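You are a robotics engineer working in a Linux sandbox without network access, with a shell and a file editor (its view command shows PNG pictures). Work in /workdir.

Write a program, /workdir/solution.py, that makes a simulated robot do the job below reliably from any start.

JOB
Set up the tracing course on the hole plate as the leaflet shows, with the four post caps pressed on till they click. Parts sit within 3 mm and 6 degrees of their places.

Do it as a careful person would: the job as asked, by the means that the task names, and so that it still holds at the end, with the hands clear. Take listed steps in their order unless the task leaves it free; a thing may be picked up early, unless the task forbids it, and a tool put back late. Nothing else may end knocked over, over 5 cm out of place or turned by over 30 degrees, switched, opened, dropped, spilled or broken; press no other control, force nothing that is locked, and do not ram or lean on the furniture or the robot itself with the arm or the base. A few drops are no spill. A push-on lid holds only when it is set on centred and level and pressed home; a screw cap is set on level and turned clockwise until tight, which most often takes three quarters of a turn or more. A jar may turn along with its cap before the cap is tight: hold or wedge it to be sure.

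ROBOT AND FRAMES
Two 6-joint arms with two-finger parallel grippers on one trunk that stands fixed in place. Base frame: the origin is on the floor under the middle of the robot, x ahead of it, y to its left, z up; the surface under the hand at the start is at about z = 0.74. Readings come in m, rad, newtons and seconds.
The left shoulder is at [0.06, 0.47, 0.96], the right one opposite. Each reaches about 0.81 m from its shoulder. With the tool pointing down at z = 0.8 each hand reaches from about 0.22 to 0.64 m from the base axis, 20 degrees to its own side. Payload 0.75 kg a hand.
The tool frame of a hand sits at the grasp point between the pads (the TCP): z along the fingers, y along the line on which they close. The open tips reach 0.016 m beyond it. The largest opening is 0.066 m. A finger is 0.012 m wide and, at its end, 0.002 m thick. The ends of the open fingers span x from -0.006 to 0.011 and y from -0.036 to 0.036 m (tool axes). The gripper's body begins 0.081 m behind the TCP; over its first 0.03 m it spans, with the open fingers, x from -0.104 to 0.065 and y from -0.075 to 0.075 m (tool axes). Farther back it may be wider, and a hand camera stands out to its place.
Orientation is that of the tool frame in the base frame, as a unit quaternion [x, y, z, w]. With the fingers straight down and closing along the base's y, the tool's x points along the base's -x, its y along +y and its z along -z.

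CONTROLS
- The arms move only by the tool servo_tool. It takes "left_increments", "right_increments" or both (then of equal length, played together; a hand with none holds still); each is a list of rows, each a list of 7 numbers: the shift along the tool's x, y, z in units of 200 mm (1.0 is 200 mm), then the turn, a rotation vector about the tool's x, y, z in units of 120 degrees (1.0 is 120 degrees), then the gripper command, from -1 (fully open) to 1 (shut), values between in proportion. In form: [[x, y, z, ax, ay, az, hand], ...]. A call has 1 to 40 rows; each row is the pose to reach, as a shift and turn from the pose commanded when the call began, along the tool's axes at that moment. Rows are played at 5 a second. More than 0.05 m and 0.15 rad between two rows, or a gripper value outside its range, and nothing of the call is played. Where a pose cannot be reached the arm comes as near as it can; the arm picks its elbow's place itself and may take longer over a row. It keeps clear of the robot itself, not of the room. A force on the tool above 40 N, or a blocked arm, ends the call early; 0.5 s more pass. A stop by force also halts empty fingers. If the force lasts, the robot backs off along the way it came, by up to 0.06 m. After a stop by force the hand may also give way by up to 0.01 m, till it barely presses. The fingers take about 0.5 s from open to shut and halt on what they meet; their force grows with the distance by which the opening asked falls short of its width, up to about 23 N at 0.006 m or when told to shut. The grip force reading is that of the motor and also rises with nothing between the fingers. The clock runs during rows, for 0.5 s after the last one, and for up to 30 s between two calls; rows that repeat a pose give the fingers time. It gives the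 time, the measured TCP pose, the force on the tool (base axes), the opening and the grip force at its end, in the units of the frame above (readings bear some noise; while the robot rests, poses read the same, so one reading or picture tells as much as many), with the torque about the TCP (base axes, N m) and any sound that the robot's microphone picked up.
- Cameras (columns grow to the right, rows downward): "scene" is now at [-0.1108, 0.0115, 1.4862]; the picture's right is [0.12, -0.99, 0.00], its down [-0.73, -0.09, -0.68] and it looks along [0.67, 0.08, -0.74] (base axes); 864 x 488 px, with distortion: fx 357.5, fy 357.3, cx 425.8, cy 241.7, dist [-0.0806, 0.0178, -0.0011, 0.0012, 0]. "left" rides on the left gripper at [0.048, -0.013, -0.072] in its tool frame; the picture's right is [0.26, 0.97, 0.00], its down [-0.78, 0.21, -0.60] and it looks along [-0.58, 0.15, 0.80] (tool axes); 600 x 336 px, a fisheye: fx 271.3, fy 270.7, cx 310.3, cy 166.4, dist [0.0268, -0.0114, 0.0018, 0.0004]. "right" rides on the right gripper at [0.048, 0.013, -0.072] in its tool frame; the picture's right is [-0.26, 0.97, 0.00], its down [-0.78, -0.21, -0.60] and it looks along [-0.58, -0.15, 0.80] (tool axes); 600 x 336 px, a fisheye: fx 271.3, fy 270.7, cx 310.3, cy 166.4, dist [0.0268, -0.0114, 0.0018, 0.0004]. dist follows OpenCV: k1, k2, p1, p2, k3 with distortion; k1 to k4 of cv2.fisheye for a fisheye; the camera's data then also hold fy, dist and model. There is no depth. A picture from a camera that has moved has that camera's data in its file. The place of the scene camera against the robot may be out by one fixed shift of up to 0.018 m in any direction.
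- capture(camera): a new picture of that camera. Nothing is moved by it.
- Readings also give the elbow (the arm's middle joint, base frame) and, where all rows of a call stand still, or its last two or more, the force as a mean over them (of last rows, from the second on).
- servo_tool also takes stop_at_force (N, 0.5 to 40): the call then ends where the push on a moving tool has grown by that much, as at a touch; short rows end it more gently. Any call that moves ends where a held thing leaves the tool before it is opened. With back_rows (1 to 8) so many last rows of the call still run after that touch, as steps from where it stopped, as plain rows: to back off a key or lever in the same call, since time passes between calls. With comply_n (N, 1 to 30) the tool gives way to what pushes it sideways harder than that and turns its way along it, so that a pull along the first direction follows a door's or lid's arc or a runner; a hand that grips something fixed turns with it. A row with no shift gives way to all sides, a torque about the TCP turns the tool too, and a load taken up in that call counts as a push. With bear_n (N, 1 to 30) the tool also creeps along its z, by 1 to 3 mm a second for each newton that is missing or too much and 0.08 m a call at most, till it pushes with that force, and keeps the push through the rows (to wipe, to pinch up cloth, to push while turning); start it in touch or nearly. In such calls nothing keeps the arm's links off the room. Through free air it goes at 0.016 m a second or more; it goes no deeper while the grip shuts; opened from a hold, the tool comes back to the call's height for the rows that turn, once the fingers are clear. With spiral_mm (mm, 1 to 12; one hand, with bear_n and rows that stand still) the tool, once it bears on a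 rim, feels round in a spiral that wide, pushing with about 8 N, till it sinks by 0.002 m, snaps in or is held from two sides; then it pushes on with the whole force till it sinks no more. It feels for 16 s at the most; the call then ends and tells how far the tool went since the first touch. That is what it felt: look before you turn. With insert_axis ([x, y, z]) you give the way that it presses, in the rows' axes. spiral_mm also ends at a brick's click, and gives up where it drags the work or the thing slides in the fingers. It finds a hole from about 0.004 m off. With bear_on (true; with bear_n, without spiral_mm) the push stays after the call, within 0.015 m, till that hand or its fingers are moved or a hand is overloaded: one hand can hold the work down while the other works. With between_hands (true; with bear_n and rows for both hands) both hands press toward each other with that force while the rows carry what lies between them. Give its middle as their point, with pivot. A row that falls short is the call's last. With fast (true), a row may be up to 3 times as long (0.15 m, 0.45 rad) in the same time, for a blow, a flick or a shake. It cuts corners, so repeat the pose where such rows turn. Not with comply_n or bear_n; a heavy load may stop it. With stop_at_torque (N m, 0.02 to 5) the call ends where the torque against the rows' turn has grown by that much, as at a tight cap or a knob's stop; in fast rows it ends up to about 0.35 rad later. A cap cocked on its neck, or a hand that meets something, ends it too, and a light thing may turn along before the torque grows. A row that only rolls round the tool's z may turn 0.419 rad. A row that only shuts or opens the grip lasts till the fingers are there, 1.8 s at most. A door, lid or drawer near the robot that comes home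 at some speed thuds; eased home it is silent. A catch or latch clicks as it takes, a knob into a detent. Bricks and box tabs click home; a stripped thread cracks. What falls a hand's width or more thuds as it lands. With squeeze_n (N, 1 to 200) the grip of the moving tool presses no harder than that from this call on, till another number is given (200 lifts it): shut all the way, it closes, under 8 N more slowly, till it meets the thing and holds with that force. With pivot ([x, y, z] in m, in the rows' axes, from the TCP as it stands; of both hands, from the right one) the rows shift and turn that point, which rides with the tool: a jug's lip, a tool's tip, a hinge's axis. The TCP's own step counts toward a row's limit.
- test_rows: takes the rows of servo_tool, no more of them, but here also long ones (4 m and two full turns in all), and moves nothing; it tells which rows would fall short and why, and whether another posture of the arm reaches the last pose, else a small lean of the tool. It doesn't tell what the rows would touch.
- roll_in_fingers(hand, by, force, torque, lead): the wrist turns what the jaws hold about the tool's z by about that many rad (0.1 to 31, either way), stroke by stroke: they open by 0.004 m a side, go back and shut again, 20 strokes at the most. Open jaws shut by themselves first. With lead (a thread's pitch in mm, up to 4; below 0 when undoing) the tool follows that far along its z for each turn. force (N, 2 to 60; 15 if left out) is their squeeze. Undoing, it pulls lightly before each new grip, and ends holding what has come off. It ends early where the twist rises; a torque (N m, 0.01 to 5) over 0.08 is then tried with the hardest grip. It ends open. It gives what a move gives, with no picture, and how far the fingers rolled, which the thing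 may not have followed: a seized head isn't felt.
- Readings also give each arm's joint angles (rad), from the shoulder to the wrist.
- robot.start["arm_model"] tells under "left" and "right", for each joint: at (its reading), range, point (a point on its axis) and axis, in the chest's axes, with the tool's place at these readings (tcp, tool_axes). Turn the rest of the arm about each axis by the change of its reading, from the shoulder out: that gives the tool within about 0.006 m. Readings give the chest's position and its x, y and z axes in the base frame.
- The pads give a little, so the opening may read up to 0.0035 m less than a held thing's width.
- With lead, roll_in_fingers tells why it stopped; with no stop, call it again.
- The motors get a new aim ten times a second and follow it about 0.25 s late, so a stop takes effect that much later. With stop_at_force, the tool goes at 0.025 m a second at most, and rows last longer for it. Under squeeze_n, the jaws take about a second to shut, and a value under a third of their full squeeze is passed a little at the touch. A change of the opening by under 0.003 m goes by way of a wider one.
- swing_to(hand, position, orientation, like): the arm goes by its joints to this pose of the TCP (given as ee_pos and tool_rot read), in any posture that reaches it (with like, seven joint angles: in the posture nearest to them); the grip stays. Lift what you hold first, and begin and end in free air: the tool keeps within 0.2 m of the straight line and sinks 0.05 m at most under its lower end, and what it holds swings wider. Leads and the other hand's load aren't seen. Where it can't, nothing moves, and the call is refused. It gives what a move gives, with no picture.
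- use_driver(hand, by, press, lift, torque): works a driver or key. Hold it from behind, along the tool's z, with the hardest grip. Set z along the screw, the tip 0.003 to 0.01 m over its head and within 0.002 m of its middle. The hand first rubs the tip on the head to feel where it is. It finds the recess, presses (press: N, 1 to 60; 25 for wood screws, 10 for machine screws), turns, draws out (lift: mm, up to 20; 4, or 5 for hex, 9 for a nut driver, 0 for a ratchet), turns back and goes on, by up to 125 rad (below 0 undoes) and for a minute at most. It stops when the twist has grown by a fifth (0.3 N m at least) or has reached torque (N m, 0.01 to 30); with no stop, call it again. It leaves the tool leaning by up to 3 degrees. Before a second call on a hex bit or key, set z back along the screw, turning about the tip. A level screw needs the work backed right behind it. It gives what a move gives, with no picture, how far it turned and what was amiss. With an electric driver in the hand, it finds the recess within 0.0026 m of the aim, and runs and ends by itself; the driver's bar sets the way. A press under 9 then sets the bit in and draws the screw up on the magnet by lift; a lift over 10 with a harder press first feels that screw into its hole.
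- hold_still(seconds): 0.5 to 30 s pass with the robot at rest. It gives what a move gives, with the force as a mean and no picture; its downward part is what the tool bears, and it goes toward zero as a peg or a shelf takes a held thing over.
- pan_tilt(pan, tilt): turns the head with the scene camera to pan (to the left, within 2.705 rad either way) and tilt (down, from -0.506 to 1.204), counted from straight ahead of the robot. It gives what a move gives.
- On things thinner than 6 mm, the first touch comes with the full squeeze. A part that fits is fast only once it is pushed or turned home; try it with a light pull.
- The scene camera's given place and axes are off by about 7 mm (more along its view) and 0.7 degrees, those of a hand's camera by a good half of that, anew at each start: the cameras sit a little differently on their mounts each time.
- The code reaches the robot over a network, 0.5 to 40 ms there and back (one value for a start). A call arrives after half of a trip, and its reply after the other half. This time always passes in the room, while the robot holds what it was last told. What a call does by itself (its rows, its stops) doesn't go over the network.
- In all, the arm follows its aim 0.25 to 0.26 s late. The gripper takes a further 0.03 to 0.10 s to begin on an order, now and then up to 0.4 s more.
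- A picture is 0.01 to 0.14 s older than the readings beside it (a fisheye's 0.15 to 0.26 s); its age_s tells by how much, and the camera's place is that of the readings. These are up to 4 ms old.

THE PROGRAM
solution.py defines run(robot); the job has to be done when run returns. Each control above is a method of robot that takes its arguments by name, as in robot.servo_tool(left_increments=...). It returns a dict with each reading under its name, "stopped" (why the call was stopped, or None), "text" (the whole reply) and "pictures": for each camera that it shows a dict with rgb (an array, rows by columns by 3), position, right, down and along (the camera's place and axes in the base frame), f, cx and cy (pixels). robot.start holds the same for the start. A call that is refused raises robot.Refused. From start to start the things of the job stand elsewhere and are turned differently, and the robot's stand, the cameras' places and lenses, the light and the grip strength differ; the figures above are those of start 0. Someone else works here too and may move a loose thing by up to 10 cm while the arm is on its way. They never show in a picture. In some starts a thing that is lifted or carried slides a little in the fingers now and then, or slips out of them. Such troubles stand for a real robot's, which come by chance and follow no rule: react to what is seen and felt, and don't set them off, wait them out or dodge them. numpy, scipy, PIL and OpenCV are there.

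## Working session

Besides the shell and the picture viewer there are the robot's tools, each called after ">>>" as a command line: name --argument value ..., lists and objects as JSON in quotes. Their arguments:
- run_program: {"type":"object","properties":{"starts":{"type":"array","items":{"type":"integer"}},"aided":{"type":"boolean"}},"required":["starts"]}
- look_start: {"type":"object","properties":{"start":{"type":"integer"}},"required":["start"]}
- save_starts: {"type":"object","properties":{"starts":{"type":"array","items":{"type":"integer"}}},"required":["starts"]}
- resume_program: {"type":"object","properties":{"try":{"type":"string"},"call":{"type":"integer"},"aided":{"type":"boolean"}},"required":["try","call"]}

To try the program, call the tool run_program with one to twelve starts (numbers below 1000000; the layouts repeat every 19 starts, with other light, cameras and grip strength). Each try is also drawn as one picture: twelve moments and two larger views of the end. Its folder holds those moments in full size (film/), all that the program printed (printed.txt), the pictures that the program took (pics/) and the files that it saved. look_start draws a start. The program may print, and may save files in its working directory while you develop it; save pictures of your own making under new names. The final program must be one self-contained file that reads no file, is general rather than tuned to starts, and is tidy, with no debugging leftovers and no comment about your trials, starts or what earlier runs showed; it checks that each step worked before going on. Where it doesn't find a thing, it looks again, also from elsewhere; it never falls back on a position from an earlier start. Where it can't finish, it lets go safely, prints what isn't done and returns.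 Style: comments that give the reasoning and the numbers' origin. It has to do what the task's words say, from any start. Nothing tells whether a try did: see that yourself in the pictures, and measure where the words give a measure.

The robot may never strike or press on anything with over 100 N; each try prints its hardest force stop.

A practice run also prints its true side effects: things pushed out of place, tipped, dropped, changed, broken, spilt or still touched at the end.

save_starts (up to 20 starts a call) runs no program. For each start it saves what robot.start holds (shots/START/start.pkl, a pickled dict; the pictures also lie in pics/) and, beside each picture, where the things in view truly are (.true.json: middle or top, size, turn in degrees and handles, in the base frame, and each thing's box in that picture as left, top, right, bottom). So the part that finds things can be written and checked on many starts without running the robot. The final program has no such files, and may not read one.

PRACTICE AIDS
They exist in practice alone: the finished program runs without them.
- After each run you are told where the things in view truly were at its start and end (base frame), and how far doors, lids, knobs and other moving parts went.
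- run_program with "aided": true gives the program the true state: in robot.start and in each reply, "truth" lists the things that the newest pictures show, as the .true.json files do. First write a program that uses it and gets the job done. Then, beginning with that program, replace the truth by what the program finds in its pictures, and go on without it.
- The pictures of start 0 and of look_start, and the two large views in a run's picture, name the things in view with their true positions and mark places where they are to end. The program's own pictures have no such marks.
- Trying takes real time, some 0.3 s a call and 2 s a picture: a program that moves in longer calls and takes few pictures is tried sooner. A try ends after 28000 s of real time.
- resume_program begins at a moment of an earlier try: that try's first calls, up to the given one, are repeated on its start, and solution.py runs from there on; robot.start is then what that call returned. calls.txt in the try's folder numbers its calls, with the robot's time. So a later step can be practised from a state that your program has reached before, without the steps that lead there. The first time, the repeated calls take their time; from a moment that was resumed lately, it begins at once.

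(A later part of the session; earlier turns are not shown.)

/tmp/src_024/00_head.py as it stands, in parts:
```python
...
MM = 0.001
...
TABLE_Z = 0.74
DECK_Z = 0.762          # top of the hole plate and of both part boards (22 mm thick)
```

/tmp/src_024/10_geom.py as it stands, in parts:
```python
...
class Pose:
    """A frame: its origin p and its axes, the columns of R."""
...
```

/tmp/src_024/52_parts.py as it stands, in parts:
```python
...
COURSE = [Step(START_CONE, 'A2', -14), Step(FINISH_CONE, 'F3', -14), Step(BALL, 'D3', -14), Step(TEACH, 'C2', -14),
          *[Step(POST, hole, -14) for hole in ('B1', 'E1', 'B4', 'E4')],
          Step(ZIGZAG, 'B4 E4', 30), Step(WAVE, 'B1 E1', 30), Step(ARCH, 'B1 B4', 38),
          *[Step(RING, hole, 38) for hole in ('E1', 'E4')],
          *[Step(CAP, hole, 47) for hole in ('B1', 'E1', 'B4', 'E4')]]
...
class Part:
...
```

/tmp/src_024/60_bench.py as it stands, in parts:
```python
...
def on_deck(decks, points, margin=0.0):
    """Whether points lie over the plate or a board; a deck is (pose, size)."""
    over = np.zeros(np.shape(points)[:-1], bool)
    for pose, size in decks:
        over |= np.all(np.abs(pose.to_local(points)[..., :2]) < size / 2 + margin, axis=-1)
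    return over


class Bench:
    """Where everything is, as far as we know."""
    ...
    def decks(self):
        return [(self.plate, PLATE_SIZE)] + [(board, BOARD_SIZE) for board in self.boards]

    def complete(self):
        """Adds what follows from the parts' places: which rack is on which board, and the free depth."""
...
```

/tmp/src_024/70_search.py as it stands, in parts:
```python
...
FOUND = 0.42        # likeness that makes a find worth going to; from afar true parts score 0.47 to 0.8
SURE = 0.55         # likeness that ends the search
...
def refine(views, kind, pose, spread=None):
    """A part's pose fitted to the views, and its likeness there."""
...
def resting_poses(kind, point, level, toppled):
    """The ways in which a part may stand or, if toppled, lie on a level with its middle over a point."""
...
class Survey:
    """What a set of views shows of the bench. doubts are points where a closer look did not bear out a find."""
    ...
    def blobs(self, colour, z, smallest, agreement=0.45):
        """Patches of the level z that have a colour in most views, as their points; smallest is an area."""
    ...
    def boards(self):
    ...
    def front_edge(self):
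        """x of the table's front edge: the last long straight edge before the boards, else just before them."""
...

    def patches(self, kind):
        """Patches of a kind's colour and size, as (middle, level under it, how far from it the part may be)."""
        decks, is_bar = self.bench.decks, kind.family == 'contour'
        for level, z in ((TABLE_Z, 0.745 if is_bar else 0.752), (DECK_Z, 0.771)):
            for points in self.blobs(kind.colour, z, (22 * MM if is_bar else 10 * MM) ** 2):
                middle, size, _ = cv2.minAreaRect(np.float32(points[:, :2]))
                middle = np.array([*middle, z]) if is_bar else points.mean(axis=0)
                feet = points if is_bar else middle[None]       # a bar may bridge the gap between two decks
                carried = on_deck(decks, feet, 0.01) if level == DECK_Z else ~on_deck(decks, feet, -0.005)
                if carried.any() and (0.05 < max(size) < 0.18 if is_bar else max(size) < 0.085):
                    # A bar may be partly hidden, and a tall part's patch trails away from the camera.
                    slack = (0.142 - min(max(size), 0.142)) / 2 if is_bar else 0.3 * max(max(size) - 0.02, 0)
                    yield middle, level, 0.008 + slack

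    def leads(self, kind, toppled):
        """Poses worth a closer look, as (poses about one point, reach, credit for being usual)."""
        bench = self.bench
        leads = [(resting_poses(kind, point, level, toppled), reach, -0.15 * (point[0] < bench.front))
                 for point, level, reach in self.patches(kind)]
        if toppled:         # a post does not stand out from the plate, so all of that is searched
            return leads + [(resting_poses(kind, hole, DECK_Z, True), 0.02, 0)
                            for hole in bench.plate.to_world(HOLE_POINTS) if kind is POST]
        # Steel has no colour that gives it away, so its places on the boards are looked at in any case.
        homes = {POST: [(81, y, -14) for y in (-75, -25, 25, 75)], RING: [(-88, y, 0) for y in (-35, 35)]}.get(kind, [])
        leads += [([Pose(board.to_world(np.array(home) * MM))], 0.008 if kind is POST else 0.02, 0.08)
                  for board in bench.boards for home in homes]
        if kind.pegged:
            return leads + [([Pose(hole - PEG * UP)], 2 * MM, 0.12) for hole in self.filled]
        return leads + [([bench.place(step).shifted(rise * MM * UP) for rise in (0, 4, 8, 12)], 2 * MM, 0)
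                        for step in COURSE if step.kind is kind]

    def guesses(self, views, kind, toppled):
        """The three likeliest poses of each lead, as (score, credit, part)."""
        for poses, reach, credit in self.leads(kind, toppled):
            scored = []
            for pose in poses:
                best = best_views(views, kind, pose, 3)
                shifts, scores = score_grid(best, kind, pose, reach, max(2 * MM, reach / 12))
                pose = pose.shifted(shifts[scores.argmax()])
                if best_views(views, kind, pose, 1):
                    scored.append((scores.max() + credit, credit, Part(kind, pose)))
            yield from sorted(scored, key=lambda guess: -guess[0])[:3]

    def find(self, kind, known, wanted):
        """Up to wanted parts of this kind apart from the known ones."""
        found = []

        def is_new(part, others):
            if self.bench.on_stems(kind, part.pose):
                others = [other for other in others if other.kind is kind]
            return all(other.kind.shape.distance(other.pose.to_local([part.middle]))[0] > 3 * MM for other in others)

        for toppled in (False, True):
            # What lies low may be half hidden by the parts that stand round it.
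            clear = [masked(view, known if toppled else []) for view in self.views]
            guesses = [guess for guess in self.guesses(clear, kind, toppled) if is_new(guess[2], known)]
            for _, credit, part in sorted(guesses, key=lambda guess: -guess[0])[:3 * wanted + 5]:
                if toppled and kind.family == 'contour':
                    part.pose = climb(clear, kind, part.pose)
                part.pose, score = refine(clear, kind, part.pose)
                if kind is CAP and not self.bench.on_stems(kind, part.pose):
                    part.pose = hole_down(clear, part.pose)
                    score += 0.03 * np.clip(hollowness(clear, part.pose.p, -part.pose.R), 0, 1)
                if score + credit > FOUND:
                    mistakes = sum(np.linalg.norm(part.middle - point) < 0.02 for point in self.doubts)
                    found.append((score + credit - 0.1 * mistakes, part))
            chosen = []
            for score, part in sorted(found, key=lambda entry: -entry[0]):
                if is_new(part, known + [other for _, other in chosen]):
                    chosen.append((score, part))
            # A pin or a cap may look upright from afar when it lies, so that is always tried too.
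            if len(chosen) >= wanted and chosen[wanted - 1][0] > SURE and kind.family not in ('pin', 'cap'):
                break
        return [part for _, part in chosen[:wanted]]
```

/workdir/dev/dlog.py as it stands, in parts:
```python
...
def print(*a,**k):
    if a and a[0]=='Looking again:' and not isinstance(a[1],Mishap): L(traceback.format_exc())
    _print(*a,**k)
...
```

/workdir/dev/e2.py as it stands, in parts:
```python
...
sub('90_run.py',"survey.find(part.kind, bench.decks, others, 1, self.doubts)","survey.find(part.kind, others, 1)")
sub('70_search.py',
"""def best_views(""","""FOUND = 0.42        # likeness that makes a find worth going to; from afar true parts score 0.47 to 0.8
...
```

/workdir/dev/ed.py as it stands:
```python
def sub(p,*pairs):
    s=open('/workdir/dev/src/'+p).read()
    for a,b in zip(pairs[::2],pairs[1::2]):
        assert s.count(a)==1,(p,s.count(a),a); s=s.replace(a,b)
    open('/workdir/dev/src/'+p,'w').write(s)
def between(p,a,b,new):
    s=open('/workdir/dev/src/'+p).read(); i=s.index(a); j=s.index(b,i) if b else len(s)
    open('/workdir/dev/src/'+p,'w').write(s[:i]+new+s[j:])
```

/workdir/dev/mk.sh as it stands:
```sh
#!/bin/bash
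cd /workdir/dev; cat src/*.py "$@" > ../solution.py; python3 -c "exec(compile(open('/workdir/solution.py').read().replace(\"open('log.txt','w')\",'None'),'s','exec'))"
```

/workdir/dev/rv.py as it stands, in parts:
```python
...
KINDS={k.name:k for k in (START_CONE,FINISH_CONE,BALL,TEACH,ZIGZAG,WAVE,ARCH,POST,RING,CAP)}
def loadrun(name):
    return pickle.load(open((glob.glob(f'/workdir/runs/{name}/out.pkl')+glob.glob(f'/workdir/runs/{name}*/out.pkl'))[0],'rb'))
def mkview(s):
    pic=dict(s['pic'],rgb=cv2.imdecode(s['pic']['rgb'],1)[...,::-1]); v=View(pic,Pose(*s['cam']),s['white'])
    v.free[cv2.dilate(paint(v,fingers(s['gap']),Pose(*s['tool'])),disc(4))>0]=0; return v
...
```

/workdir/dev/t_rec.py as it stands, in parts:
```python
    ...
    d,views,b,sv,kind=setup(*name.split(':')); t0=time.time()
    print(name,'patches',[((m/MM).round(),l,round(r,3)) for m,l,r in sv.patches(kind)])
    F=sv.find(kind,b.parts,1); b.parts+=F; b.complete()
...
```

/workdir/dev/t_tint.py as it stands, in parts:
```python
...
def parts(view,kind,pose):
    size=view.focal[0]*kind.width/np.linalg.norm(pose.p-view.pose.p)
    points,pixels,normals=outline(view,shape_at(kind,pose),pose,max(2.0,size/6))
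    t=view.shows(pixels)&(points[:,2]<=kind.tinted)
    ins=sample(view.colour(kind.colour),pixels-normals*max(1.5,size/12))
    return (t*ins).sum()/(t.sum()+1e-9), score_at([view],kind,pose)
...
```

View /tmp/g.png

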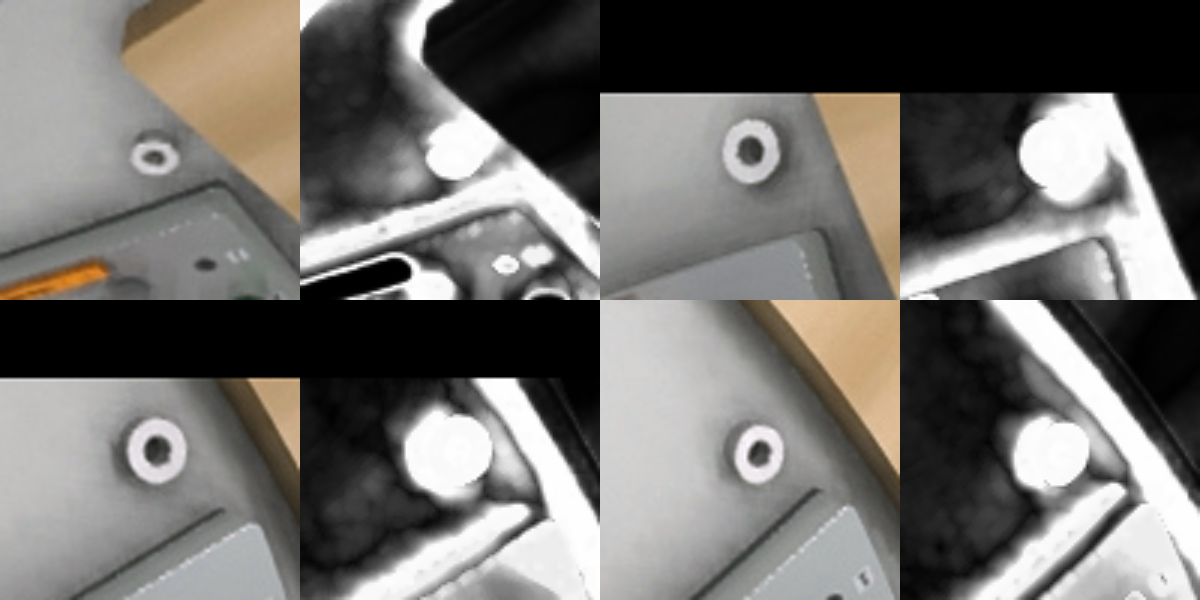

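```bash
cd /workdir/dev; cat > /tmp/e.py <<'E'
import sys; sys.path.append('/workdir/dev')
from ed import sub,between
between('70_search.py',"    def patches(self, kind):","    def leads(self, kind, toppled):",'''    def patches(self, kind, merged):
        """Patches of a kind's colour and size, as (middle, level under it, how far from it the part may be).

        With merged, 40 mm cells of the patches that are too large: there the part may have run together
        with something of its colour, as steel does with the shaded edges of the decks.
        """
        bench, is_bar = self.bench, kind.family == 'contour'
        for level, z in ((TABLE_Z, 0.745 if is_bar else 0.752), (DECK_Z, 0.771)):
            def carried(feet):
                return on_deck(bench.decks, feet, 0.01) if level == DECK_Z else ~on_deck(bench.decks, feet, -0.005)

            for points in self.blobs(kind.colour, z, (22 * MM if is_bar else 10 * MM) ** 2):
                middle, size, _ = cv2.minAreaRect(np.float32(points[:, :2]))
                middle = np.array([*middle, z]) if is_bar else points.mean(axis=0)
                feet = points if is_bar else middle[None]       # a bar may bridge the gap between two decks
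                too_large = max(size) > (0.18 if is_bar else 0.085)
                if merged and too_large:
                    points = points[carried(points) & (points[:, 0] > bench.front)]
                    cells, counts = np.unique(np.round(points / 0.04), axis=0, return_counts=True)
                    yield from ((cell * 0.04, level, 0.022) for cell in cells[counts > 10])
                elif not merged and not too_large and carried(feet).any() and max(size) > 0.05 * is_bar:
                    # A bar may be partly hidden, and a tall part's patch trails away from the camera.
                    slack = (0.142 - min(max(size), 0.142)) / 2 if is_bar else 0.3 * max(max(size) - 0.02, 0)
                    yield middle, level, 0.008 + slack

''')
sub('70_search.py',
'''    def leads(self, kind, toppled):
        """Poses worth a closer look, as (poses about one point, reach, credit for being usual)."""
        bench = self.bench
        leads = [(resting_poses(kind, point, level, toppled), reach, -0.15 * (point[0] < bench.front))
                 for point, level, reach in self.patches(kind)]
''','''    def leads(self, kind, toppled, merged):
        """Poses worth a closer look, as (poses about one point, reach, credit for being usual)."""
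        bench = self.bench
        leads = [(resting_poses(kind, point, level, toppled), reach, -0.15 * (point[0] < bench.front) - 0.1 * merged)
                 for point, level, reach in self.patches(kind, merged)]
        if merged:
            return leads
''',
'''    def guesses(self, views, kind, toppled):
        """The three likeliest poses of each lead, as (score, credit, part)."""
        for poses, reach, credit in self.leads(kind, toppled):
''','''    def guesses(self, views, kind, leads):
        """The three likeliest poses of each lead, as (score, credit, part)."""
        for poses, reach, credit in leads:
''',
'''        for toppled in (False, True):
''','''        for merged, toppled in itertools.product((False, True), repeat=2):
''',
'''            guesses = [guess for guess in self.guesses(clear, kind, toppled) if is_new(guess[2], known)]
''','''            leads = self.leads(kind, toppled, merged)
            guesses = [guess for guess in self.guesses(clear, kind, leads) if is_new(guess[2], known)]
''',
'''            if len(chosen) >= wanted and chosen[wanted - 1][0] > SURE and kind.family not in ('pin', 'cap'):
''','''            enough = FOUND if toppled else np.inf if kind.family in ('pin', 'cap') else SURE
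            if sum(score > enough for score, _ in chosen) >= wanted:
''')
E
python3 /tmp/e.py; sed -i 's/sv.patches(kind)/sv.patches(kind,False)/' t_rec.py; head -20 lib.py; for e in 2 3 4 5; do python3 t_rec.py 024_start78:$e:ring | tail -2; done
```

```text
import glob,pickle,json,sys,time
for f in sorted(glob.glob('/workdir/dev/src/*.py')): exec(compile(open(f).read(),f,'exec'))
from show import grid as show_grid, lab
from truth import things, one
np.set_printoptions(precision=3,suppress=True,linewidth=170)
def loadpic(path):
    p=json.load(open(path[:-4]+'.json')); p['rgb']=cv2.imread(path)[...,::-1].copy(); return p
  14s [(array([381., 132., 743.]), array([0., 0., 1.]), np.float64(0.77))]
   l t-15 u0 pad[0. 8.] c3.1 to[418. -43. 800.] 7s
  14s [(array([381., 132., 744.]), array([0., 0., 1.]), np.float64(0.77))]
   l t-15 u0 pad[0. 8.] c3.1 to[418. -43. 800.] 8s
  20s [(array([380., 132., 744.]), array([0., 0., 1.]), np.float64(0.8))]
   l t-15 u0 pad[0. 8.] c3.1 to[418. -43. 800.] 7s
  17s [(array([381., 132., 743.]), array([0., 0., 1.]), np.float64(0.75))]
   l t-15 u0 pad[0. 8.] c3.1 to[418. -42. 800.] 8s
```

```bash
cd /workdir/dev; cat > t_fp.py <<'E'
from t_rec import *
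for name in sys.argv[1:]:
    name,ev=name.split(':'); d=loadrun(name); e=d['events'][int(ev)]
    views=[mkview(s) for s in d['shots'][e['n']-16:e['n']]]
    b=Bench(Pose(*e['plate'])); sv=Survey(views,b,[]); b.boards=sv.boards(); b.front=sv.front_edge()
    for p in e['parts']:
        P=Part(KINDS[p[0]],Pose(*p[1])); P.step=None if p[2] is None else COURSE[p[2]]; b.parts.append(P)
    b.complete(); out=[]
    for kind in KINDS.values():
        t0=time.time(); n=len(list(sv.patches(kind,True))); F=sv.find(kind,b.parts,1)
        out.append('%s n%d %.0fs %s'%(kind.name[:6],n,time.time()-t0,[((p.middle/MM).round().astype(int).tolist(),round(float(p.pose.R[2,2]),1),round(float(refine(views,kind,p.pose)[1]),2)) for p in F] or ''))
    print(name,ev,' | '.join(out),flush=True)
E
(timeout 570 python3 t_fp.py 024_start76:0 024_start77:-1 024_start80:0 > /tmp/a.txt 2>&1 &  timeout 570 python3 t_fp.py 024_start82:-1 024_start84:0 024_start85:-1 > /tmp/b.txt 2>&1; wait); cat /tmp/a.txt /tmp/b.txt
```

```text
024_start76 0 start  n0 3s  | finish n7 9s  | gauge  n6 15s  | teach  n0 2s  | zigzag n0 50s  | wave c n0 51s [([748, 486, 747], -0.4, 0.0)] | arch c n0 6s  | post n185 352s  | ring n260 20s  | cap n0 5s 
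024_start82 -1 start  n0 2s  | finish n0 3s  | gauge  n5 10s  | teach  n0 2s  | zigzag n0 59s  | wave c n0 35s  | arch c n0 13s  | post n202 45s [([493, -97, 749], 0.0, 0.32)] | ring n248 21s  | cap n0 1s 
024_start84 0 start  n0 2s  | finish n4 3s  | gauge  n8 15s  | teach  n0 1s  | zigzag n0 93s  | wave c n0 25s  | arch c n0 6s  | post n188 55s [([573, -51, 771], 0.0, 0.42)] | ring n248 18s  | cap n4 8s 
```

```bash
cd /workdir/dev; pkill -f t_fp.py; awk 'length>120{print FILENAME": "FNR": "length}' src/*.py; ./mk.sh dlog.py; timeout 550 python3 mock.py 3 0.3 2>&1 | tail -2; rm -rf /tmp/src_025; cp -r src /tmp/src_025
```

```text
The course is set up.
calls 615 t 694.2000000000004
```

>>> run_program --starts '[79,81,83,86,87,91,92,93,94,96]'

```text
start 79: the program ran to its end; ended at 1072 s after 852 calls; force stops 0; side effects: none; picture: runs/025_start79/film.png
truly, at the start (base frame, m): hole plate middle [0.399, -0.055, 0.753], turned 165.0 degrees; start cone middle [0.618, -0.493, 0.769], turned 64.0 degrees; gauge ball middle [0.538, -0.531, 0.773], turned -167.0 degrees; teach point middle [0.377, -0.517, 0.775], turned 59.0 degrees; finish cone middle [0.611, -0.216, 0.769], turned 112.0 degrees; course post middle [0.515, -0.255, 0.784], turned -90.0 degrees; course post middle [0.515, -0.305, 0.784], turned -90.0 degrees; course post middle [0.515, -0.355, 0.784], turned -90.0 degrees; course post middle [0.515, -0.405, 0.784], turned -90.0 degrees; wave contour middle [0.573, 0.225, 0.801], turned -81.0 degrees; zigzag contour middle [0.464, 0.209, 0.803], turned -81.0 degrees; arch contour middle [0.518, 0.217, 0.806], turned -81.0 degrees; spacer ring middle [0.391, 0.233, 0.766], turned -81.0 degrees; spacer ring middle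 [0.402, 0.164, 0.766], turned -81.0 degrees; post cap middle [0.355, -0.255, 0.771], turned -90.0 degrees; post cap middle [0.355, -0.305, 0.771], turned -90.0 degrees
truly, at the end (base frame, m): hole plate middle [0.399, -0.055, 0.753], turned 165.0 degrees; start cone middle [0.5, -0.061, 0.777], turned 121.0 degrees; gauge ball middle [0.374, -0.069, 0.781], turned -110.0 degrees; teach point middle [0.423, -0.041, 0.783], turned 124.0 degrees; finish cone middle [0.297, -0.048, 0.777], turned 147.0 degrees; course post middle [0.472, -0.012, 0.784], turned -94.0 degrees; course post middle [0.356, 0.019, 0.784], turned -85.0 degrees; course post middle [0.441, -0.128, 0.784], turned -99.0 degrees; course post middle [0.325, -0.097, 0.784], turned -45.0 degrees; wave contour middle [0.414, 0.004, 0.823], turned -15.0 degrees; zigzag contour middle [0.383, -0.112, 0.825], turned -15.0 degrees; arch contour middle [0.456, -0.07, 0.836], turned -105.0 degrees; spacer ring middle [0.325, -0.096, 0.804], turned -70.0 degrees; spacer ring middle [0.356, 0.019, 0.804], turned -88.0 degrees; post cap middle [0.472, -0.012, 0.818], turned 146.0 degrees; post cap middle [0.356, 0.019, 0.818], turned -84.0 degrees
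The course is set up.

start 81: the program ran to its end; ended at 1270 s after 960 calls; force stops 0; side effects: none; picture: runs/025_start81/film.png
truly, at the start (base frame, m): hole plate middle [0.488, 0.01, 0.753], turned -178.0 degrees; start cone middle [0.539, -0.514, 0.769], turned 66.0 degrees; gauge ball middle [0.496, -0.16, 0.773], turned 27.0 degrees; teach point middle [0.676, -0.321, 0.775], turned 33.0 degrees; finish cone middle [0.401, -0.427, 0.769], turned -25.0 degrees; course post middle [0.565, -0.205, 0.784], turned -90.0 degrees; course post middle [0.565, -0.255, 0.784], turned -90.0 degrees; course post middle [0.565, -0.305, 0.784], turned -90.0 degrees; course post middle [0.565, -0.355, 0.784], turned -90.0 degrees; wave contour middle [0.536, 0.322, 0.795], turned 87.0 degrees; zigzag contour middle [0.422, 0.35, 0.795], turned -8.0 degrees; arch contour middle [0.432, 0.169, 0.798], turned 3.0 degrees; spacer ring middle [0.387, 0.297, 0.766], turned -86.0 degrees; spacer ring middle [0.391, 0.227, 0.766], turned -86.0 degrees; post cap middle [0.405, -0.205, 0.771], turned -90.0 degrees; post cap middle [0.405, -0.255, 0.771], turned -90.0 degrees
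truly, at the end (base frame, m): hole plate middle [0.488, 0.01, 0.753], turned -178.0 degrees; gauge ball middle [0.469, -0.01, 0.781], turned 0.0 degrees; teach point middle [0.507, 0.031, 0.783], turned 65.0 degrees; finish cone middle [0.389, -0.013, 0.777], turned -4.0 degrees; course post middle [0.55, -0.048, 0.784], turned -122.0 degrees; course post middle [0.546, 0.072, 0.784], turned -76.0 degrees; course post middle [0.43, -0.052, 0.784], turned -99.0 degrees; course post middle [0.426, 0.068, 0.784], turned -48.0 degrees; wave contour middle [0.487, 0.07, 0.823], turned -178.0 degrees; zigzag contour middle [0.49, -0.05, 0.825], turned -179.0 degrees; arch contour middle [0.548, 0.012, 0.836], turned 92.0 degrees; spacer ring middle [0.427, 0.068, 0.804], turned -85.0 degrees; spacer ring middle [0.43, -0.052, 0.804], turned -113.0 degrees; post cap middle [0.55, -0.048, 0.818], turned 84.0 degrees; post cap middle [0.546, 0.072, 0.818], turned -28.0 degrees; post cap middle [0.43, -0.052, 0.818], turned -88.0 degrees
The course is set up.

start 83: the program ran to its end; ended at 1825 s after 1355 calls; force stops 1, the hardest at 40 N; side effects: none; picture: runs/025_start83/film.png
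truly, at the start (base frame, m): hole plate middle [0.572, -0.053, 0.753], turned 105.0 degrees; start cone middle [0.594, -0.519, 0.769], turned -166.0 degrees; gauge ball middle [0.479, -0.555, 0.773], turned 42.0 degrees; teach point middle [0.376, -0.201, 0.775], turned -53.0 degrees; finish cone middle [0.622, -0.509, 0.75], turned 2.0 degrees; course post middle [0.615, -0.255, 0.784], turned -90.0 degrees; course post middle [0.615, -0.305, 0.784], turned -90.0 degrees; course post middle [0.615, -0.355, 0.784], turned -90.0 degrees; course post middle [0.615, -0.405, 0.784], turned -90.0 degrees; wave contour middle [0.625, 0.22, 0.801], turned -90.0 degrees; zigzag contour middle [0.515, 0.22, 0.803], turned -90.0 degrees; arch contour middle [0.57, 0.22, 0.806], turned -90.0 degrees; spacer ring middle [0.447, 0.255, 0.766], turned -90.0 degrees; spacer ring middle [0.447, 0.185, 0.766], turned -90.0 degrees; post cap middle [0.455, -0.255, 0.771], turned -90.0 degrees; post cap middle [0.455, -0.305, 0.771], turned -90.0 degrees
truly, at the end (base frame, m): hole plate middle [0.572, -0.053, 0.753], turned 105.0 degrees; start cone middle [0.617, -0.144, 0.777], turned -132.0 degrees; gauge ball middle [0.548, -0.038, 0.781], turned 117.0 degrees; teach point middle [0.597, -0.067, 0.783], turned 61.0 degrees; finish cone middle [0.527, 0.039, 0.777], turned 70.0 degrees; course post middle [0.615, 0.021, 0.784], turned -104.0 degrees; course post middle [0.645, -0.096, 0.784], turned -44.0 degrees; course post middle [0.499, -0.01, 0.784], turned -24.0 degrees; course post middle [0.529, -0.126, 0.784], turned -64.0 degrees; wave contour middle [0.63, -0.038, 0.823], turned -75.0 degrees; zigzag contour middle [0.514, -0.068, 0.825], turned -75.0 degrees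; arch contour middle [0.587, -0.111, 0.836], turned -165.0 degrees; spacer ring middle [0.499, -0.009, 0.804], turned 78.0 degrees; spacer ring middle [0.615, 0.02, 0.804], turned 164.0 degrees; post cap middle [0.615, 0.021, 0.818], turned -54.0 degrees; post cap middle [0.645, -0.096, 0.818], turned 84.0 degrees
Looking again: the zigzag contour is not between the fingers
Looking again: the left arm was stopped: stopped in row 1 (left hand): the force on the tool passed its limit at 40 N (the readings are from after the stop); the commanded pose is now the measured one
Looking again: the hole plate is not to be seen
The course is set up.

start 86: the program ran to its end; ended at 1203 s after 933 calls; force stops 0; side effects: none; picture: runs/025_start86/film.png
truly, at the start (base frame, m): hole plate middle [0.455, 0.008, 0.753], turned -173.0 degrees; start cone middle [0.63, -0.004, 0.769], turned 83.0 degrees; gauge ball middle [0.666, -0.423, 0.773], turned -54.0 degrees; teach point middle [0.67, -0.295, 0.775], turned -158.0 degrees; finish cone middle [0.649, -0.379, 0.769], turned -41.0 degrees; course post middle [0.563, -0.193, 0.784], turned -89.0 degrees; course post middle [0.564, -0.243, 0.784], turned -89.0 degrees; course post middle [0.565, -0.293, 0.784], turned -89.0 degrees; course post middle [0.566, -0.343, 0.784], turned -89.0 degrees; wave contour middle [0.598, 0.244, 0.801], turned -111.0 degrees; zigzag contour middle [0.495, 0.284, 0.803], turned -111.0 degrees; arch contour middle [0.547, 0.264, 0.806], turned -111.0 degrees; spacer ring middle [0.445, 0.341, 0.766], turned -111.0 degrees; spacer ring middle [0.419, 0.276, 0.766], turned -111.0 degrees; post cap middle [0.403, -0.197, 0.771], turned -89.0 degrees; post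 cap middle [0.404, -0.247, 0.771], turned -89.0 degrees
truly, at the end (base frame, m): hole plate middle [0.455, 0.008, 0.753], turned -173.0 degrees; start cone middle [0.552, 0.041, 0.777], turned 100.0 degrees; gauge ball middle [0.438, -0.014, 0.781], turned -6.0 degrees; teach point middle [0.472, 0.031, 0.783], turned -120.0 degrees; finish cone middle [0.359, -0.025, 0.777], turned 36.0 degrees; course post middle [0.522, -0.044, 0.784], turned -115.0 degrees; course post middle [0.507, 0.075, 0.784], turned -42.0 degrees; course post middle [0.403, -0.059, 0.784], turned -24.0 degrees; course post middle [0.388, 0.06, 0.784], turned -42.0 degrees; wave contour middle [0.448, 0.068, 0.823], turned 8.0 degrees; zigzag contour middle [0.463, -0.051, 0.825], turned -173.0 degrees; arch contour middle [0.514, 0.015, 0.836], turned 97.0 degrees; spacer ring middle [0.388, 0.059, 0.804], turned -114.0 degrees; spacer ring middle [0.403, -0.059, 0.804], turned -124.0 degrees; post cap middle [0.522, -0.044, 0.818], turned 79.0 degrees; post cap middle [0.507, 0.075, 0.818], turned -72.0 degrees
The course is set up.

start 87: the program ran to its end; ended at 1743 s after 1240 calls; force stops 0; side effects: none; picture: runs/025_start87/film.png
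truly, at the start (base frame, m): hole plate middle [0.529, 0.002, 0.753], turned 72.0 degrees; start cone middle [0.647, -0.222, 0.769], turned 167.0 degrees; gauge ball middle [0.356, -0.055, 0.773], turned -40.0 degrees; teach point middle [0.535, -0.403, 0.775], turned 83.0 degrees; finish cone middle [0.675, -0.492, 0.769], turned -71.0 degrees; course post middle [0.565, -0.205, 0.784], turned -90.0 degrees; course post middle [0.565, -0.255, 0.784], turned -90.0 degrees; course post middle [0.565, -0.305, 0.784], turned -90.0 degrees; course post middle [0.565, -0.355, 0.784], turned -90.0 degrees; wave contour middle [0.59, 0.276, 0.801], turned -92.0 degrees; zigzag contour middle [0.48, 0.28, 0.803], turned -92.0 degrees; arch contour middle [0.535, 0.278, 0.806], turned -92.0 degrees; spacer ring middle [0.413, 0.317, 0.766], turned -92.0 degrees; spacer ring middle [0.411, 0.247, 0.766], turned -92.0 degrees; post cap middle [0.405, -0.205, 0.771], turned -90.0 degrees; post cap middle [0.405, -0.255, 0.771], turned -90.0 degrees
truly, at the end (base frame, m): hole plate middle [0.529, 0.002, 0.753], turned 72.0 degrees; start cone middle [0.517, -0.099, 0.777], turned 160.0 degrees; gauge ball middle [0.516, 0.027, 0.781], turned -29.0 degrees; teach point middle [0.542, -0.023, 0.783], turned 56.0 degrees; finish cone middle [0.54, 0.104, 0.777], turned -8.0 degrees; course post middle [0.604, 0.041, 0.784], turned -74.0 degrees; course post middle [0.568, -0.073, 0.784], turned -29.0 degrees; course post middle [0.454, -0.036, 0.784], turned -96.0 degrees; course post middle [0.49, 0.078, 0.784], turned -142.0 degrees; wave contour middle [0.585, -0.016, 0.823], turned -108.0 degrees; zigzag contour middle [0.472, 0.021, 0.825], turned -108.0 degrees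; arch contour middle [0.511, -0.054, 0.836], turned 162.0 degrees; spacer ring middle [0.491, 0.078, 0.804], turned -169.0 degrees; spacer ring middle [0.604, 0.041, 0.804], turned 164.0 degrees; post cap middle [0.604, 0.041, 0.818], turned -67.0 degrees; post cap middle [0.568, -0.073, 0.818], turned -117.0 degrees
The course is set up.

start 91: the program ran to its end; ended at 1475 s after 1090 calls; force stops 0; side effects: none; picture: runs/025_start91/film.png
truly, at the start (base frame, m): hole plate middle [0.491, 0.0, 0.753], turned 1.0 degrees; start cone middle [0.651, -0.038, 0.769], turned -132.0 degrees; gauge ball middle [0.322, -0.171, 0.773], turned -42.0 degrees; teach point middle [0.437, -0.121, 0.775], turned 20.0 degrees; finish cone middle [0.543, -0.42, 0.769], turned 85.0 degrees; course post middle [0.558, -0.197, 0.784], turned -90.0 degrees; course post middle [0.558, -0.247, 0.784], turned -90.0 degrees; course post middle [0.557, -0.297, 0.784], turned -90.0 degrees; course post middle [0.557, -0.347, 0.784], turned -90.0 degrees; wave contour middle [0.619, 0.241, 0.801], turned -92.0 degrees; zigzag contour middle [0.51, 0.245, 0.803], turned -92.0 degrees; arch contour middle [0.565, 0.243, 0.806], turned -92.0 degrees; spacer ring middle [0.443, 0.283, 0.766], turned -92.0 degrees; spacer ring middle [0.452, 0.222, 0.766], turned 112.0 degrees; post cap middle [0.398, -0.197, 0.771], turned -90.0 degrees; post cap middle [0.398, -0.247, 0.771], turned -90.0 degrees
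truly, at the end (base frame, m): hole plate middle [0.491, 0.0, 0.753], turned 1.0 degrees; start cone middle [0.391, -0.022, 0.777], turned 159.0 degrees; gauge ball middle [0.51, 0.02, 0.781], turned -20.0 degrees; teach point middle [0.471, -0.02, 0.783], turned 32.0 degrees; finish cone middle [0.591, 0.022, 0.777], turned 5.0 degrees; course post middle [0.552, -0.059, 0.784], turned -121.0 degrees; course post middle [0.549, 0.061, 0.784], turned -78.0 degrees; course post middle [0.432, -0.062, 0.784], turned -100.0 degrees; course post middle [0.43, 0.058, 0.784], turned -49.0 degrees; wave contour middle [0.491, -0.06, 0.823], turned -179.0 degrees; zigzag contour middle [0.489, 0.059, 0.825], turned 1.0 degrees; arch contour middle [0.431, -0.002, 0.836], turned -89.0 degrees; spacer ring middle [0.549, 0.06, 0.804], turned -71.0 degrees; spacer ring middle [0.552, -0.059, 0.804], turned 132.0 degrees; post cap middle [0.552, -0.059, 0.818], turned -130.0 degrees; post cap middle [0.549, 0.061, 0.818], turned -9.0 degrees
The course is set up.

start 92: the program ran to its end; ended at 1396 s after 1009 calls; force stops 0; side effects: none; picture: runs/025_start92/film.png
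truly, at the start (base frame, m): hole plate middle [0.506, -0.07, 0.753], turned -152.0 degrees; start cone middle [0.644, -0.377, 0.769], turned -15.0 degrees; gauge ball middle [0.311, -0.298, 0.75], turned 91.0 degrees; teach point middle [0.306, -0.226, 0.775], turned 98.0 degrees; finish cone middle [0.497, -0.519, 0.769], turned -94.0 degrees; course post middle [0.565, -0.255, 0.784], turned -90.0 degrees; course post middle [0.565, -0.305, 0.784], turned -90.0 degrees; course post middle [0.565, -0.355, 0.784], turned -90.0 degrees; course post middle [0.565, -0.405, 0.784], turned -90.0 degrees; wave contour middle [0.561, 0.205, 0.801], turned -103.0 degrees; zigzag contour middle [0.454, 0.229, 0.803], turned -103.0 degrees; arch contour middle [0.507, 0.217, 0.806], turned -103.0 degrees; spacer ring middle [0.395, 0.278, 0.766], turned -103.0 degrees; spacer ring middle [0.38, 0.21, 0.766], turned -103.0 degrees; post cap middle [0.405, -0.255, 0.771], turned -90.0 degrees; post cap middle [0.405, -0.305, 0.771], turned -90.0 degrees
truly, at the end (base frame, m): hole plate middle [0.506, -0.07, 0.753], turned -152.0 degrees; start cone middle [0.585, -0.005, 0.777], turned 92.0 degrees; gauge ball middle [0.498, -0.097, 0.781], turned -107.0 degrees; teach point middle [0.515, -0.043, 0.783], turned 78.0 degrees; finish cone middle [0.428, -0.135, 0.777], turned -45.0 degrees; course post middle [0.531, 0.012, 0.784], turned -43.0 degrees; course post middle [0.588, -0.094, 0.784], turned -30.0 degrees; course post middle [0.425, -0.045, 0.784], turned -23.0 degrees; course post middle [0.482, -0.151, 0.784], turned -73.0 degrees; wave contour middle [0.478, -0.017, 0.823], turned -152.0 degrees; zigzag contour middle [0.536, -0.122, 0.825], turned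 -152.0 degrees; arch contour middle [0.56, -0.041, 0.836], turned 119.0 degrees; spacer ring middle [0.482, -0.151, 0.804], turned -154.0 degrees; spacer ring middle [0.425, -0.045, 0.804], turned -86.0 degrees; post cap middle [0.531, 0.012, 0.818], turned 87.0 degrees; post cap middle [0.588, -0.094, 0.818], turned 88.0 degrees
The course is set up.

start 93: the program ran to its end; ended at 1668 s after 1273 calls; force stops 0; side effects: none; picture: runs/025_start93/film.png
truly, at the start (base frame, m): hole plate middle [0.49, -0.056, 0.753], turned -97.0 degrees; start cone middle [0.295, -0.019, 0.769], turned 82.0 degrees; gauge ball middle [0.535, -0.471, 0.773], turned -32.0 degrees; teach point middle [0.291, -0.311, 0.775], turned -44.0 degrees; finish cone middle [0.624, -0.355, 0.769], turned -109.0 degrees; course post middle [0.522, -0.251, 0.784], turned -90.0 degrees; course post middle [0.521, -0.301, 0.784], turned -90.0 degrees; course post middle [0.521, -0.351, 0.784], turned -90.0 degrees; course post middle [0.52, -0.401, 0.784], turned -90.0 degrees; wave contour middle [0.555, 0.208, 0.801], turned -92.0 degrees; zigzag contour middle [0.445, 0.212, 0.803], turned -92.0 degrees; arch contour middle [0.5, 0.21, 0.806], turned -92.0 degrees; spacer ring middle [0.379, 0.249, 0.766], turned -92.0 degrees; spacer ring middle [0.376, 0.179, 0.766], turned -92.0 degrees; post cap middle [0.362, -0.25, 0.771], turned -90.0 degrees; post cap middle [0.361, -0.3, 0.771], turned -90.0 degrees
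truly, at the end (base frame, m): hole plate middle [0.49, -0.056, 0.753], turned -97.0 degrees; start cone middle [0.483, 0.046, 0.777], turned 94.0 degrees; gauge ball middle [0.507, -0.078, 0.781], turned 11.0 degrees; teach point middle [0.473, -0.033, 0.783], turned -91.0 degrees; finish cone middle [0.497, -0.158, 0.777], turned -87.0 degrees; course post middle [0.557, -0.004, 0.784], turned -41.0 degrees; course post middle [0.438, 0.011, 0.784], turned -98.0 degrees; course post middle [0.541, -0.123, 0.784], turned -110.0 degrees; course post middle [0.423, -0.108, 0.784], turned -59.0 degrees; wave contour middle [0.43, -0.048, 0.823], turned -97.0 degrees; zigzag contour middle [0.549, -0.063, 0.825], turned -97.0 degrees; arch contour middle [0.497, 0.004, 0.836], turned -7.0 degrees; spacer ring middle [0.423, -0.107, 0.804], turned -129.0 degrees; spacer ring middle [0.541, -0.124, 0.804], turned -95.0 degrees; post cap middle [0.557, -0.004, 0.818], turned 82.0 degrees; post cap middle [0.438, 0.011, 0.818], turned -68.0 degrees
Looking again: the zigzag contour does not sit in the fingers as it should
Looking again: the ring does not go in
The course is set up.

start 94: the program ran to its end; ended at 1395 s after 1023 calls; force stops 0; side effects: none; picture: runs/025_start94/film.png
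truly, at the start (base frame, m): hole plate middle [0.499, -0.045, 0.753], turned 145.0 degrees; start cone middle [0.317, -0.173, 0.75], turned -153.0 degrees; gauge ball middle [0.317, -0.09, 0.773], turned -4.0 degrees; teach point middle [0.629, -0.232, 0.775], turned 123.0 degrees; finish cone middle [0.629, -0.319, 0.769], turned -138.0 degrees; course post middle [0.565, -0.255, 0.784], turned -90.0 degrees; course post middle [0.565, -0.305, 0.784], turned -90.0 degrees; course post middle [0.565, -0.355, 0.784], turned -90.0 degrees; course post middle [0.565, -0.405, 0.784], turned -90.0 degrees; wave contour middle [0.575, 0.22, 0.801], turned -90.0 degrees; zigzag contour middle [0.465, 0.22, 0.803], turned -90.0 degrees; arch contour middle [0.52, 0.22, 0.806], turned -90.0 degrees; spacer ring middle [0.397, 0.255, 0.766], turned -90.0 degrees; spacer ring middle [0.386, 0.194, 0.766], turned 138.0 degrees; post cap middle [0.347, -0.204, 0.749], turned -177.0 degrees; post cap middle [0.405, -0.305, 0.771], turned -90.0 degrees
truly, at the end (base frame, m): hole plate middle [0.499, -0.045, 0.753], turned 145.0 degrees; start cone middle [0.593, -0.085, 0.777], turned -108.0 degrees; gauge ball middle [0.471, -0.05, 0.781], turned -17.0 degrees; teach point middle [0.527, -0.04, 0.783], turned -170.0 degrees; finish cone middle [0.406, -0.005, 0.777], turned -123.0 degrees; course post middle [0.583, -0.03, 0.784], turned -55.0 degrees; course post middle [0.483, 0.038, 0.784], turned -48.0 degrees; course post middle [0.514, -0.129, 0.784], turned -106.0 degrees; course post middle [0.415, -0.06, 0.784], turned -45.0 degrees; wave contour middle [0.533, 0.004, 0.823], turned -35.0 degrees; zigzag contour middle [0.465, -0.095, 0.825], turned -35.0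 degrees; arch contour middle [0.549, -0.08, 0.836], turned -124.0 degrees; spacer ring middle [0.415, -0.061, 0.804], turned -152.0 degrees; spacer ring middle [0.483, 0.038, 0.804], turned 92.0 degrees; post cap middle [0.583, -0.03, 0.818], turned 179.0 degrees; post cap middle [0.483, 0.038, 0.818], turned -125.0 degrees
Looking again: the start cone is not where it was
The course is set up.

start 96: the program ran to its end; ended at 1188 s after 900 calls; force stops 0; side effects: none; picture: runs/025_start96/film.png
truly, at the start (base frame, m): hole plate middle [0.437, -0.061, 0.753], turned -7.0 degrees; start cone middle [0.327, -0.219, 0.769], turned 90.0 degrees; gauge ball middle [0.315, -0.325, 0.75], turned 93.0 degrees; teach point middle [0.655, -0.474, 0.775], turned 63.0 degrees; finish cone middle [0.533, -0.25, 0.769], turned -160.0 degrees; course post middle [0.571, -0.307, 0.784], turned -88.0 degrees; course post middle [0.573, -0.357, 0.784], turned -88.0 degrees; course post middle [0.575, -0.407, 0.784], turned -88.0 degrees; course post middle [0.577, -0.457, 0.784], turned -88.0 degrees; wave contour middle [0.581, 0.175, 0.801], turned -90.0 degrees; zigzag contour middle [0.471, 0.176, 0.803], turned -90.0 degrees; arch contour middle [0.526, 0.175, 0.806], turned -90.0 degrees; spacer ring middle [0.403, 0.211, 0.766], turned -90.0 degrees; spacer ring middle [0.403, 0.141, 0.766], turned -90.0 degrees; post cap middle [0.412, -0.313, 0.771], turned -88.0 degrees; post cap middle [0.414, -0.363, 0.771], turned -88.0 degrees
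truly, at the end (base frame, m): hole plate middle [0.437, -0.061, 0.753], turned -7.0 degrees; start cone middle [0.335, -0.069, 0.777], turned 105.0 degrees; gauge ball middle [0.459, -0.043, 0.781], turned -60.0 degrees; teach point middle [0.415, -0.079, 0.783], turned 96.0 degrees; finish cone middle [0.538, -0.053, 0.777], turned -148.0 degrees; course post middle [0.503, -0.008, 0.784], turned -24.0 degrees; course post middle [0.384, 0.006, 0.784], turned -15.0 degrees; course post middle [0.49, -0.128, 0.784], turned -19.0 degrees; course post middle [0.37, -0.114, 0.784], turned -40.0 degrees; wave contour middle [0.43, -0.121, 0.823], turned -7.0 degrees; zigzag contour middle [0.444, -0.001, 0.825], turned -6.0 degrees; arch contour middle [0.378, -0.054, 0.836], turned -97.0 degrees; spacer ring middle [0.489, -0.127, 0.804], turned 10.0 degrees; spacer ring middle [0.503, -0.009, 0.804], turned 99.0 degrees; post cap middle [0.503, -0.008, 0.818], turned -135.0 degrees; post cap middle [0.384, 0.006, 0.818], turned 25.0 degrees
The course is set up.
```

```bash
cd /workdir/dev; for d in ../runs/025_start*; do echo $d $(grep -c snap $d/log.txt) $(grep -c "MISHAP" $d/log.txt) $(grep -c "feel False" $d/log.txt) $(grep -c thud $d/log.txt); done; grep -B14 -A3 MISHAP ../runs/025_start83/log.txt | cut -c1-330 | head -70
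```

```text
../runs/025_start79 4 0 0 0
../runs/025_start81 4 0 0 0
../runs/025_start83 4 3 0 0
../runs/025_start86 4 0 0 0
../runs/025_start87 4 0 4 0
../runs/025_start91 4 0 1 0
../runs/025_start92 4 0 0 0
../runs/025_start93 4 2 3 0
../runs/025_start94 4 1 0 0
../runs/025_start96 4 0 0 0
      press aim [-0.2  0.  -2.5] got [ 0.4 -0.  -0.2] sink 14.0 rot [-0.1  0.7 -0.3] F [-9 -7 11] 0.0,0.2,4.3|0 0.4,0.3,2.4|2 0.3,0.2,2.5|3 0.6,0.3,2.3|6
    #83 plate (array([-0.2,  0.2]), 0.08, 10)
    #83 seat [ 0.  0. -0.] holes 10 nb [0.3 0.2 0. ]
    #83 check True [-0.2  0.1  0. ]
t=537 zigzag contour at B4-E4 left tilt 40 turn 0 pad [-20.   0.   4.] cost 2.7 from [527 217 767] to [523 -71 792] q [  13   44   88   52   51 -112] [ 43  62  45  31  42 -50] open [31. 36.]
    #84 spot [ 0.2 -5.3  0.7] [-1.3  0.6 -0. ] 0.65
      settle rot [-0.4  0.7  0.2] 1.1,-0.3,1.7|0 0.9,-0.5,1.9|1 0.5,-0.3,1.8|1 0.1,-0.5,1.8|1 0.3,-0.3,1.6|1 0.4,-0.3,1.6|1 0.2,-0.3,1.8|2 0.4,-0.5,1.6|1 0.5,-0.2,1.6|2 0.5,-0.4,1.6|2 0.6,-0.3,1.6|2 0.2,-0.3,1.9|2 0.5,-0.3,1.8|2 0.5,-0.3,1.8|2 0.5,-0.3,1.8|3 0.5,-0.3,1.7|3 0.4,-0.3,1.9|3 0.4,-0.3,1.9|3
    #85 spot [-1.1  1.7  0.3] [ 0.8  1.  -0.5] 0.39
      settle rot [0.2 0.  0.2] 1.1,-1.7,1.4|2 1.0,-1.8,1.4|2 0.9,-1.8,1.7|3 0.9,-1.9,1.6|2 0.8,-1.9,1.5|3 0.7,-1.9,1.6|3 0.8,-1.9,1.6|3 0.4,-1.9,1.7|4 0.5,-1.7,1.8|3 0.8,-1.6,1.8|3 0.8,-1.6,1.8|3 0.6,-1.5,1.8|3 0.6,-1.5,1.8|3 0.6,-1.5,1.8|3 0.6,-1.5,1.8|3 0.5,-1.5,1.8|3 0.7,-1.5,1.7|3 0.6,-1.7,1.7|3
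    #86 spot [-0.2  0.5 -0.2] [ 0.1 -0.1 -0. ] 0.40
      settle rot [1.7 0.3 0.2] 0.8,-2.2,1.8|3 0.4,-2.2,2.1|4 0.5,-2.0,2.0|3 0.7,-1.8,1.9|4 0.6,-1.9,1.9|4 0.5,-1.9,2.0|4 0.5,-1.8,2.0|4 0.4,-2.1,2.0|4 0.4,-2.0,2.0|4 0.4,-2.0,2.0|4 0.5,-2.0,2.0|4 0.5,-1.9,2.0|4 0.5,-1.9,2.0|4 0.5,-2.0,2.0|4 0.4,-2.0,2.0|4 0.4,-2.0,2.0|4 0.4,-2.1,2.1|4 0.4,-2.1,2.1|4
    #87 spot [-0.1  1.4 -0.6] [ 1.5 -0.1  0. ] 0.41
      settle rot [0.3 0.6 0. ] -0.6,-0.3,1.8|1 -0.5,-0.4,1.8|1 -0.0,-0.3,1.5|1 0.3,-0.6,1.8|1 0.0,-0.6,1.6|1 0.2,-0.6,1.6|2 0.3,-0.6,1.7|2 0.2,-0.7,1.7|2 0.1,-0.6,1.8|2 0.1,-0.7,1.9|2 0.3,-0.7,1.9|2 -0.1,-0.7,2.0|1 0.2,-0.6,1.8|2 0.1,-0.7,2.0|2 0.3,-0.8,2.0|2 0.1,-0.6,2.0|3 0.1,-0.6,2.0|3 0.2,-0.6,1.9|3
    #88 spot [-0.1  0.9 -0.3] [ 1.1  0.1 -0.1] 0.44
!! MISHAP the zigzag contour is not between the fingers
    #101 plate (array([-0.4, -0.3]), 0.04, 10)
    #102 plate (array([0.2, 0.1]), -0.03, 4)
    #93 plate (array([0.8, 0.4]), 0.11, 3)
--
    #148 inhand [ 1.8  0.7 -0.4] [0.2 0.1 0. ] 0.66 gap 17.9
    #148 plate (array([2.1, 1.4]), 0.32, 5)
    #149 inhand [-0.6  0.   0.2] [ 0.1 -0.2 -0. ] 0.75 gap 17.9
    #149 seat [0.4 0.2 0.7] holes 0 nb [0.4 0.2 0.7]
      feel_in aim [ 0.  0. 14.] got [-0.4  0.2 12.9] sink 20.0 rot [ 0.  -0.2  0.3] F [-6  6  3] -0.0,0.2,5.9|-0 0.0,0.2,0.7|-0 -0.2,0.4,-1.1|-0
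      press aim [-0.4  0.2 -2.5] got [ 0.8  0.4 -0.1] sink 20.0 rot [ 0.3 -0.1 -0.8] F [-6  6  8] 1.0,0.0,12.6|1 -0.4,-0.0,5.2|0 1.1,-0.2,2.5|1 1.0,-0.5,2.4|1 1.0,-0.4,2.4|2 1.0,-0.4,2.4|2 1.1,-0.5,2.4|5
    #150 plate (array([0.3, 0.7]), -0.08, 4)
    #150 seat [-0.4  0.2  0.3] holes 4 nb [ 0.8 -1.  -0.2]
    #150 check True [2.  2.2 0. ]
t=1227 ring at E4 left tilt 25 turn 0 pad [0.  0.  7.8] cost 2.3 from [456 252 762] to [510 -12 800] q [ 31  27 117 -21  13  30] [ 46  57  47   5  51 -12] open [34. 34.]
    #151 spot [0.1 0.3 0.1] [0. 0. 0.] 0.79
      settle rot [-0.2  1.4 -0.8] 1.2,-0.3,2.3|1 1.1,-0.3,2.3|1 1.2,-0.2,2.3|2 0.9,-0.5,2.4|2 0.8,-0.3,2.4|3 0.9,-0.5,2.5|3 1.0,-0.4,2.4|4 0.9,-0.4,2.2|4 1.2,-0.4,2.3|4 1.0,-0.5,2.3|4 1.2,-0.3,2.4|5 1.0,-0.4,2.3|6 1.0,-0.5,2.5|6 1.1,-0.4,2.3|6 1.1,-0.4,2.4|7 1.1,-0.5,2.4|7 1.3,-0.4,2.5|8 1.2,-0.4,2.4|8
    #152 spot [2.3 1.2 0.6] [0. 0. 0.] 0.80
      >> 1261.0 ['stopped in row 1 (left hand): the force on the tool passed its limit at 40 N (the readings are from after the stop); the commanded pose is now the measured one']
!! MISHAP the left arm was stopped: stopped in row 1 (left hand): the force on the tool passed its limit at 40 N (the readings are from after the stop); the commanded pose is now the measured one
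    #157 plate (array([-2.4, -1. ]), -0.24, 9)
    #158 plate None
    #165 plate None
    #159 plate None
    #157 plate (array([41.4, 41.2]), -1.44, 9)
    #158 plate None
    #165 plate None
    #159 plate None
!! MISHAP the hole plate is not to be seen
    #173 plate (array([-2. , -0.8]), -0.26, 9)
    #174 plate (array([-2.6, -0.9]), -0.29, 8)
    #175 plate (array([-3.7, -0.7]), -0.24, 6)
```

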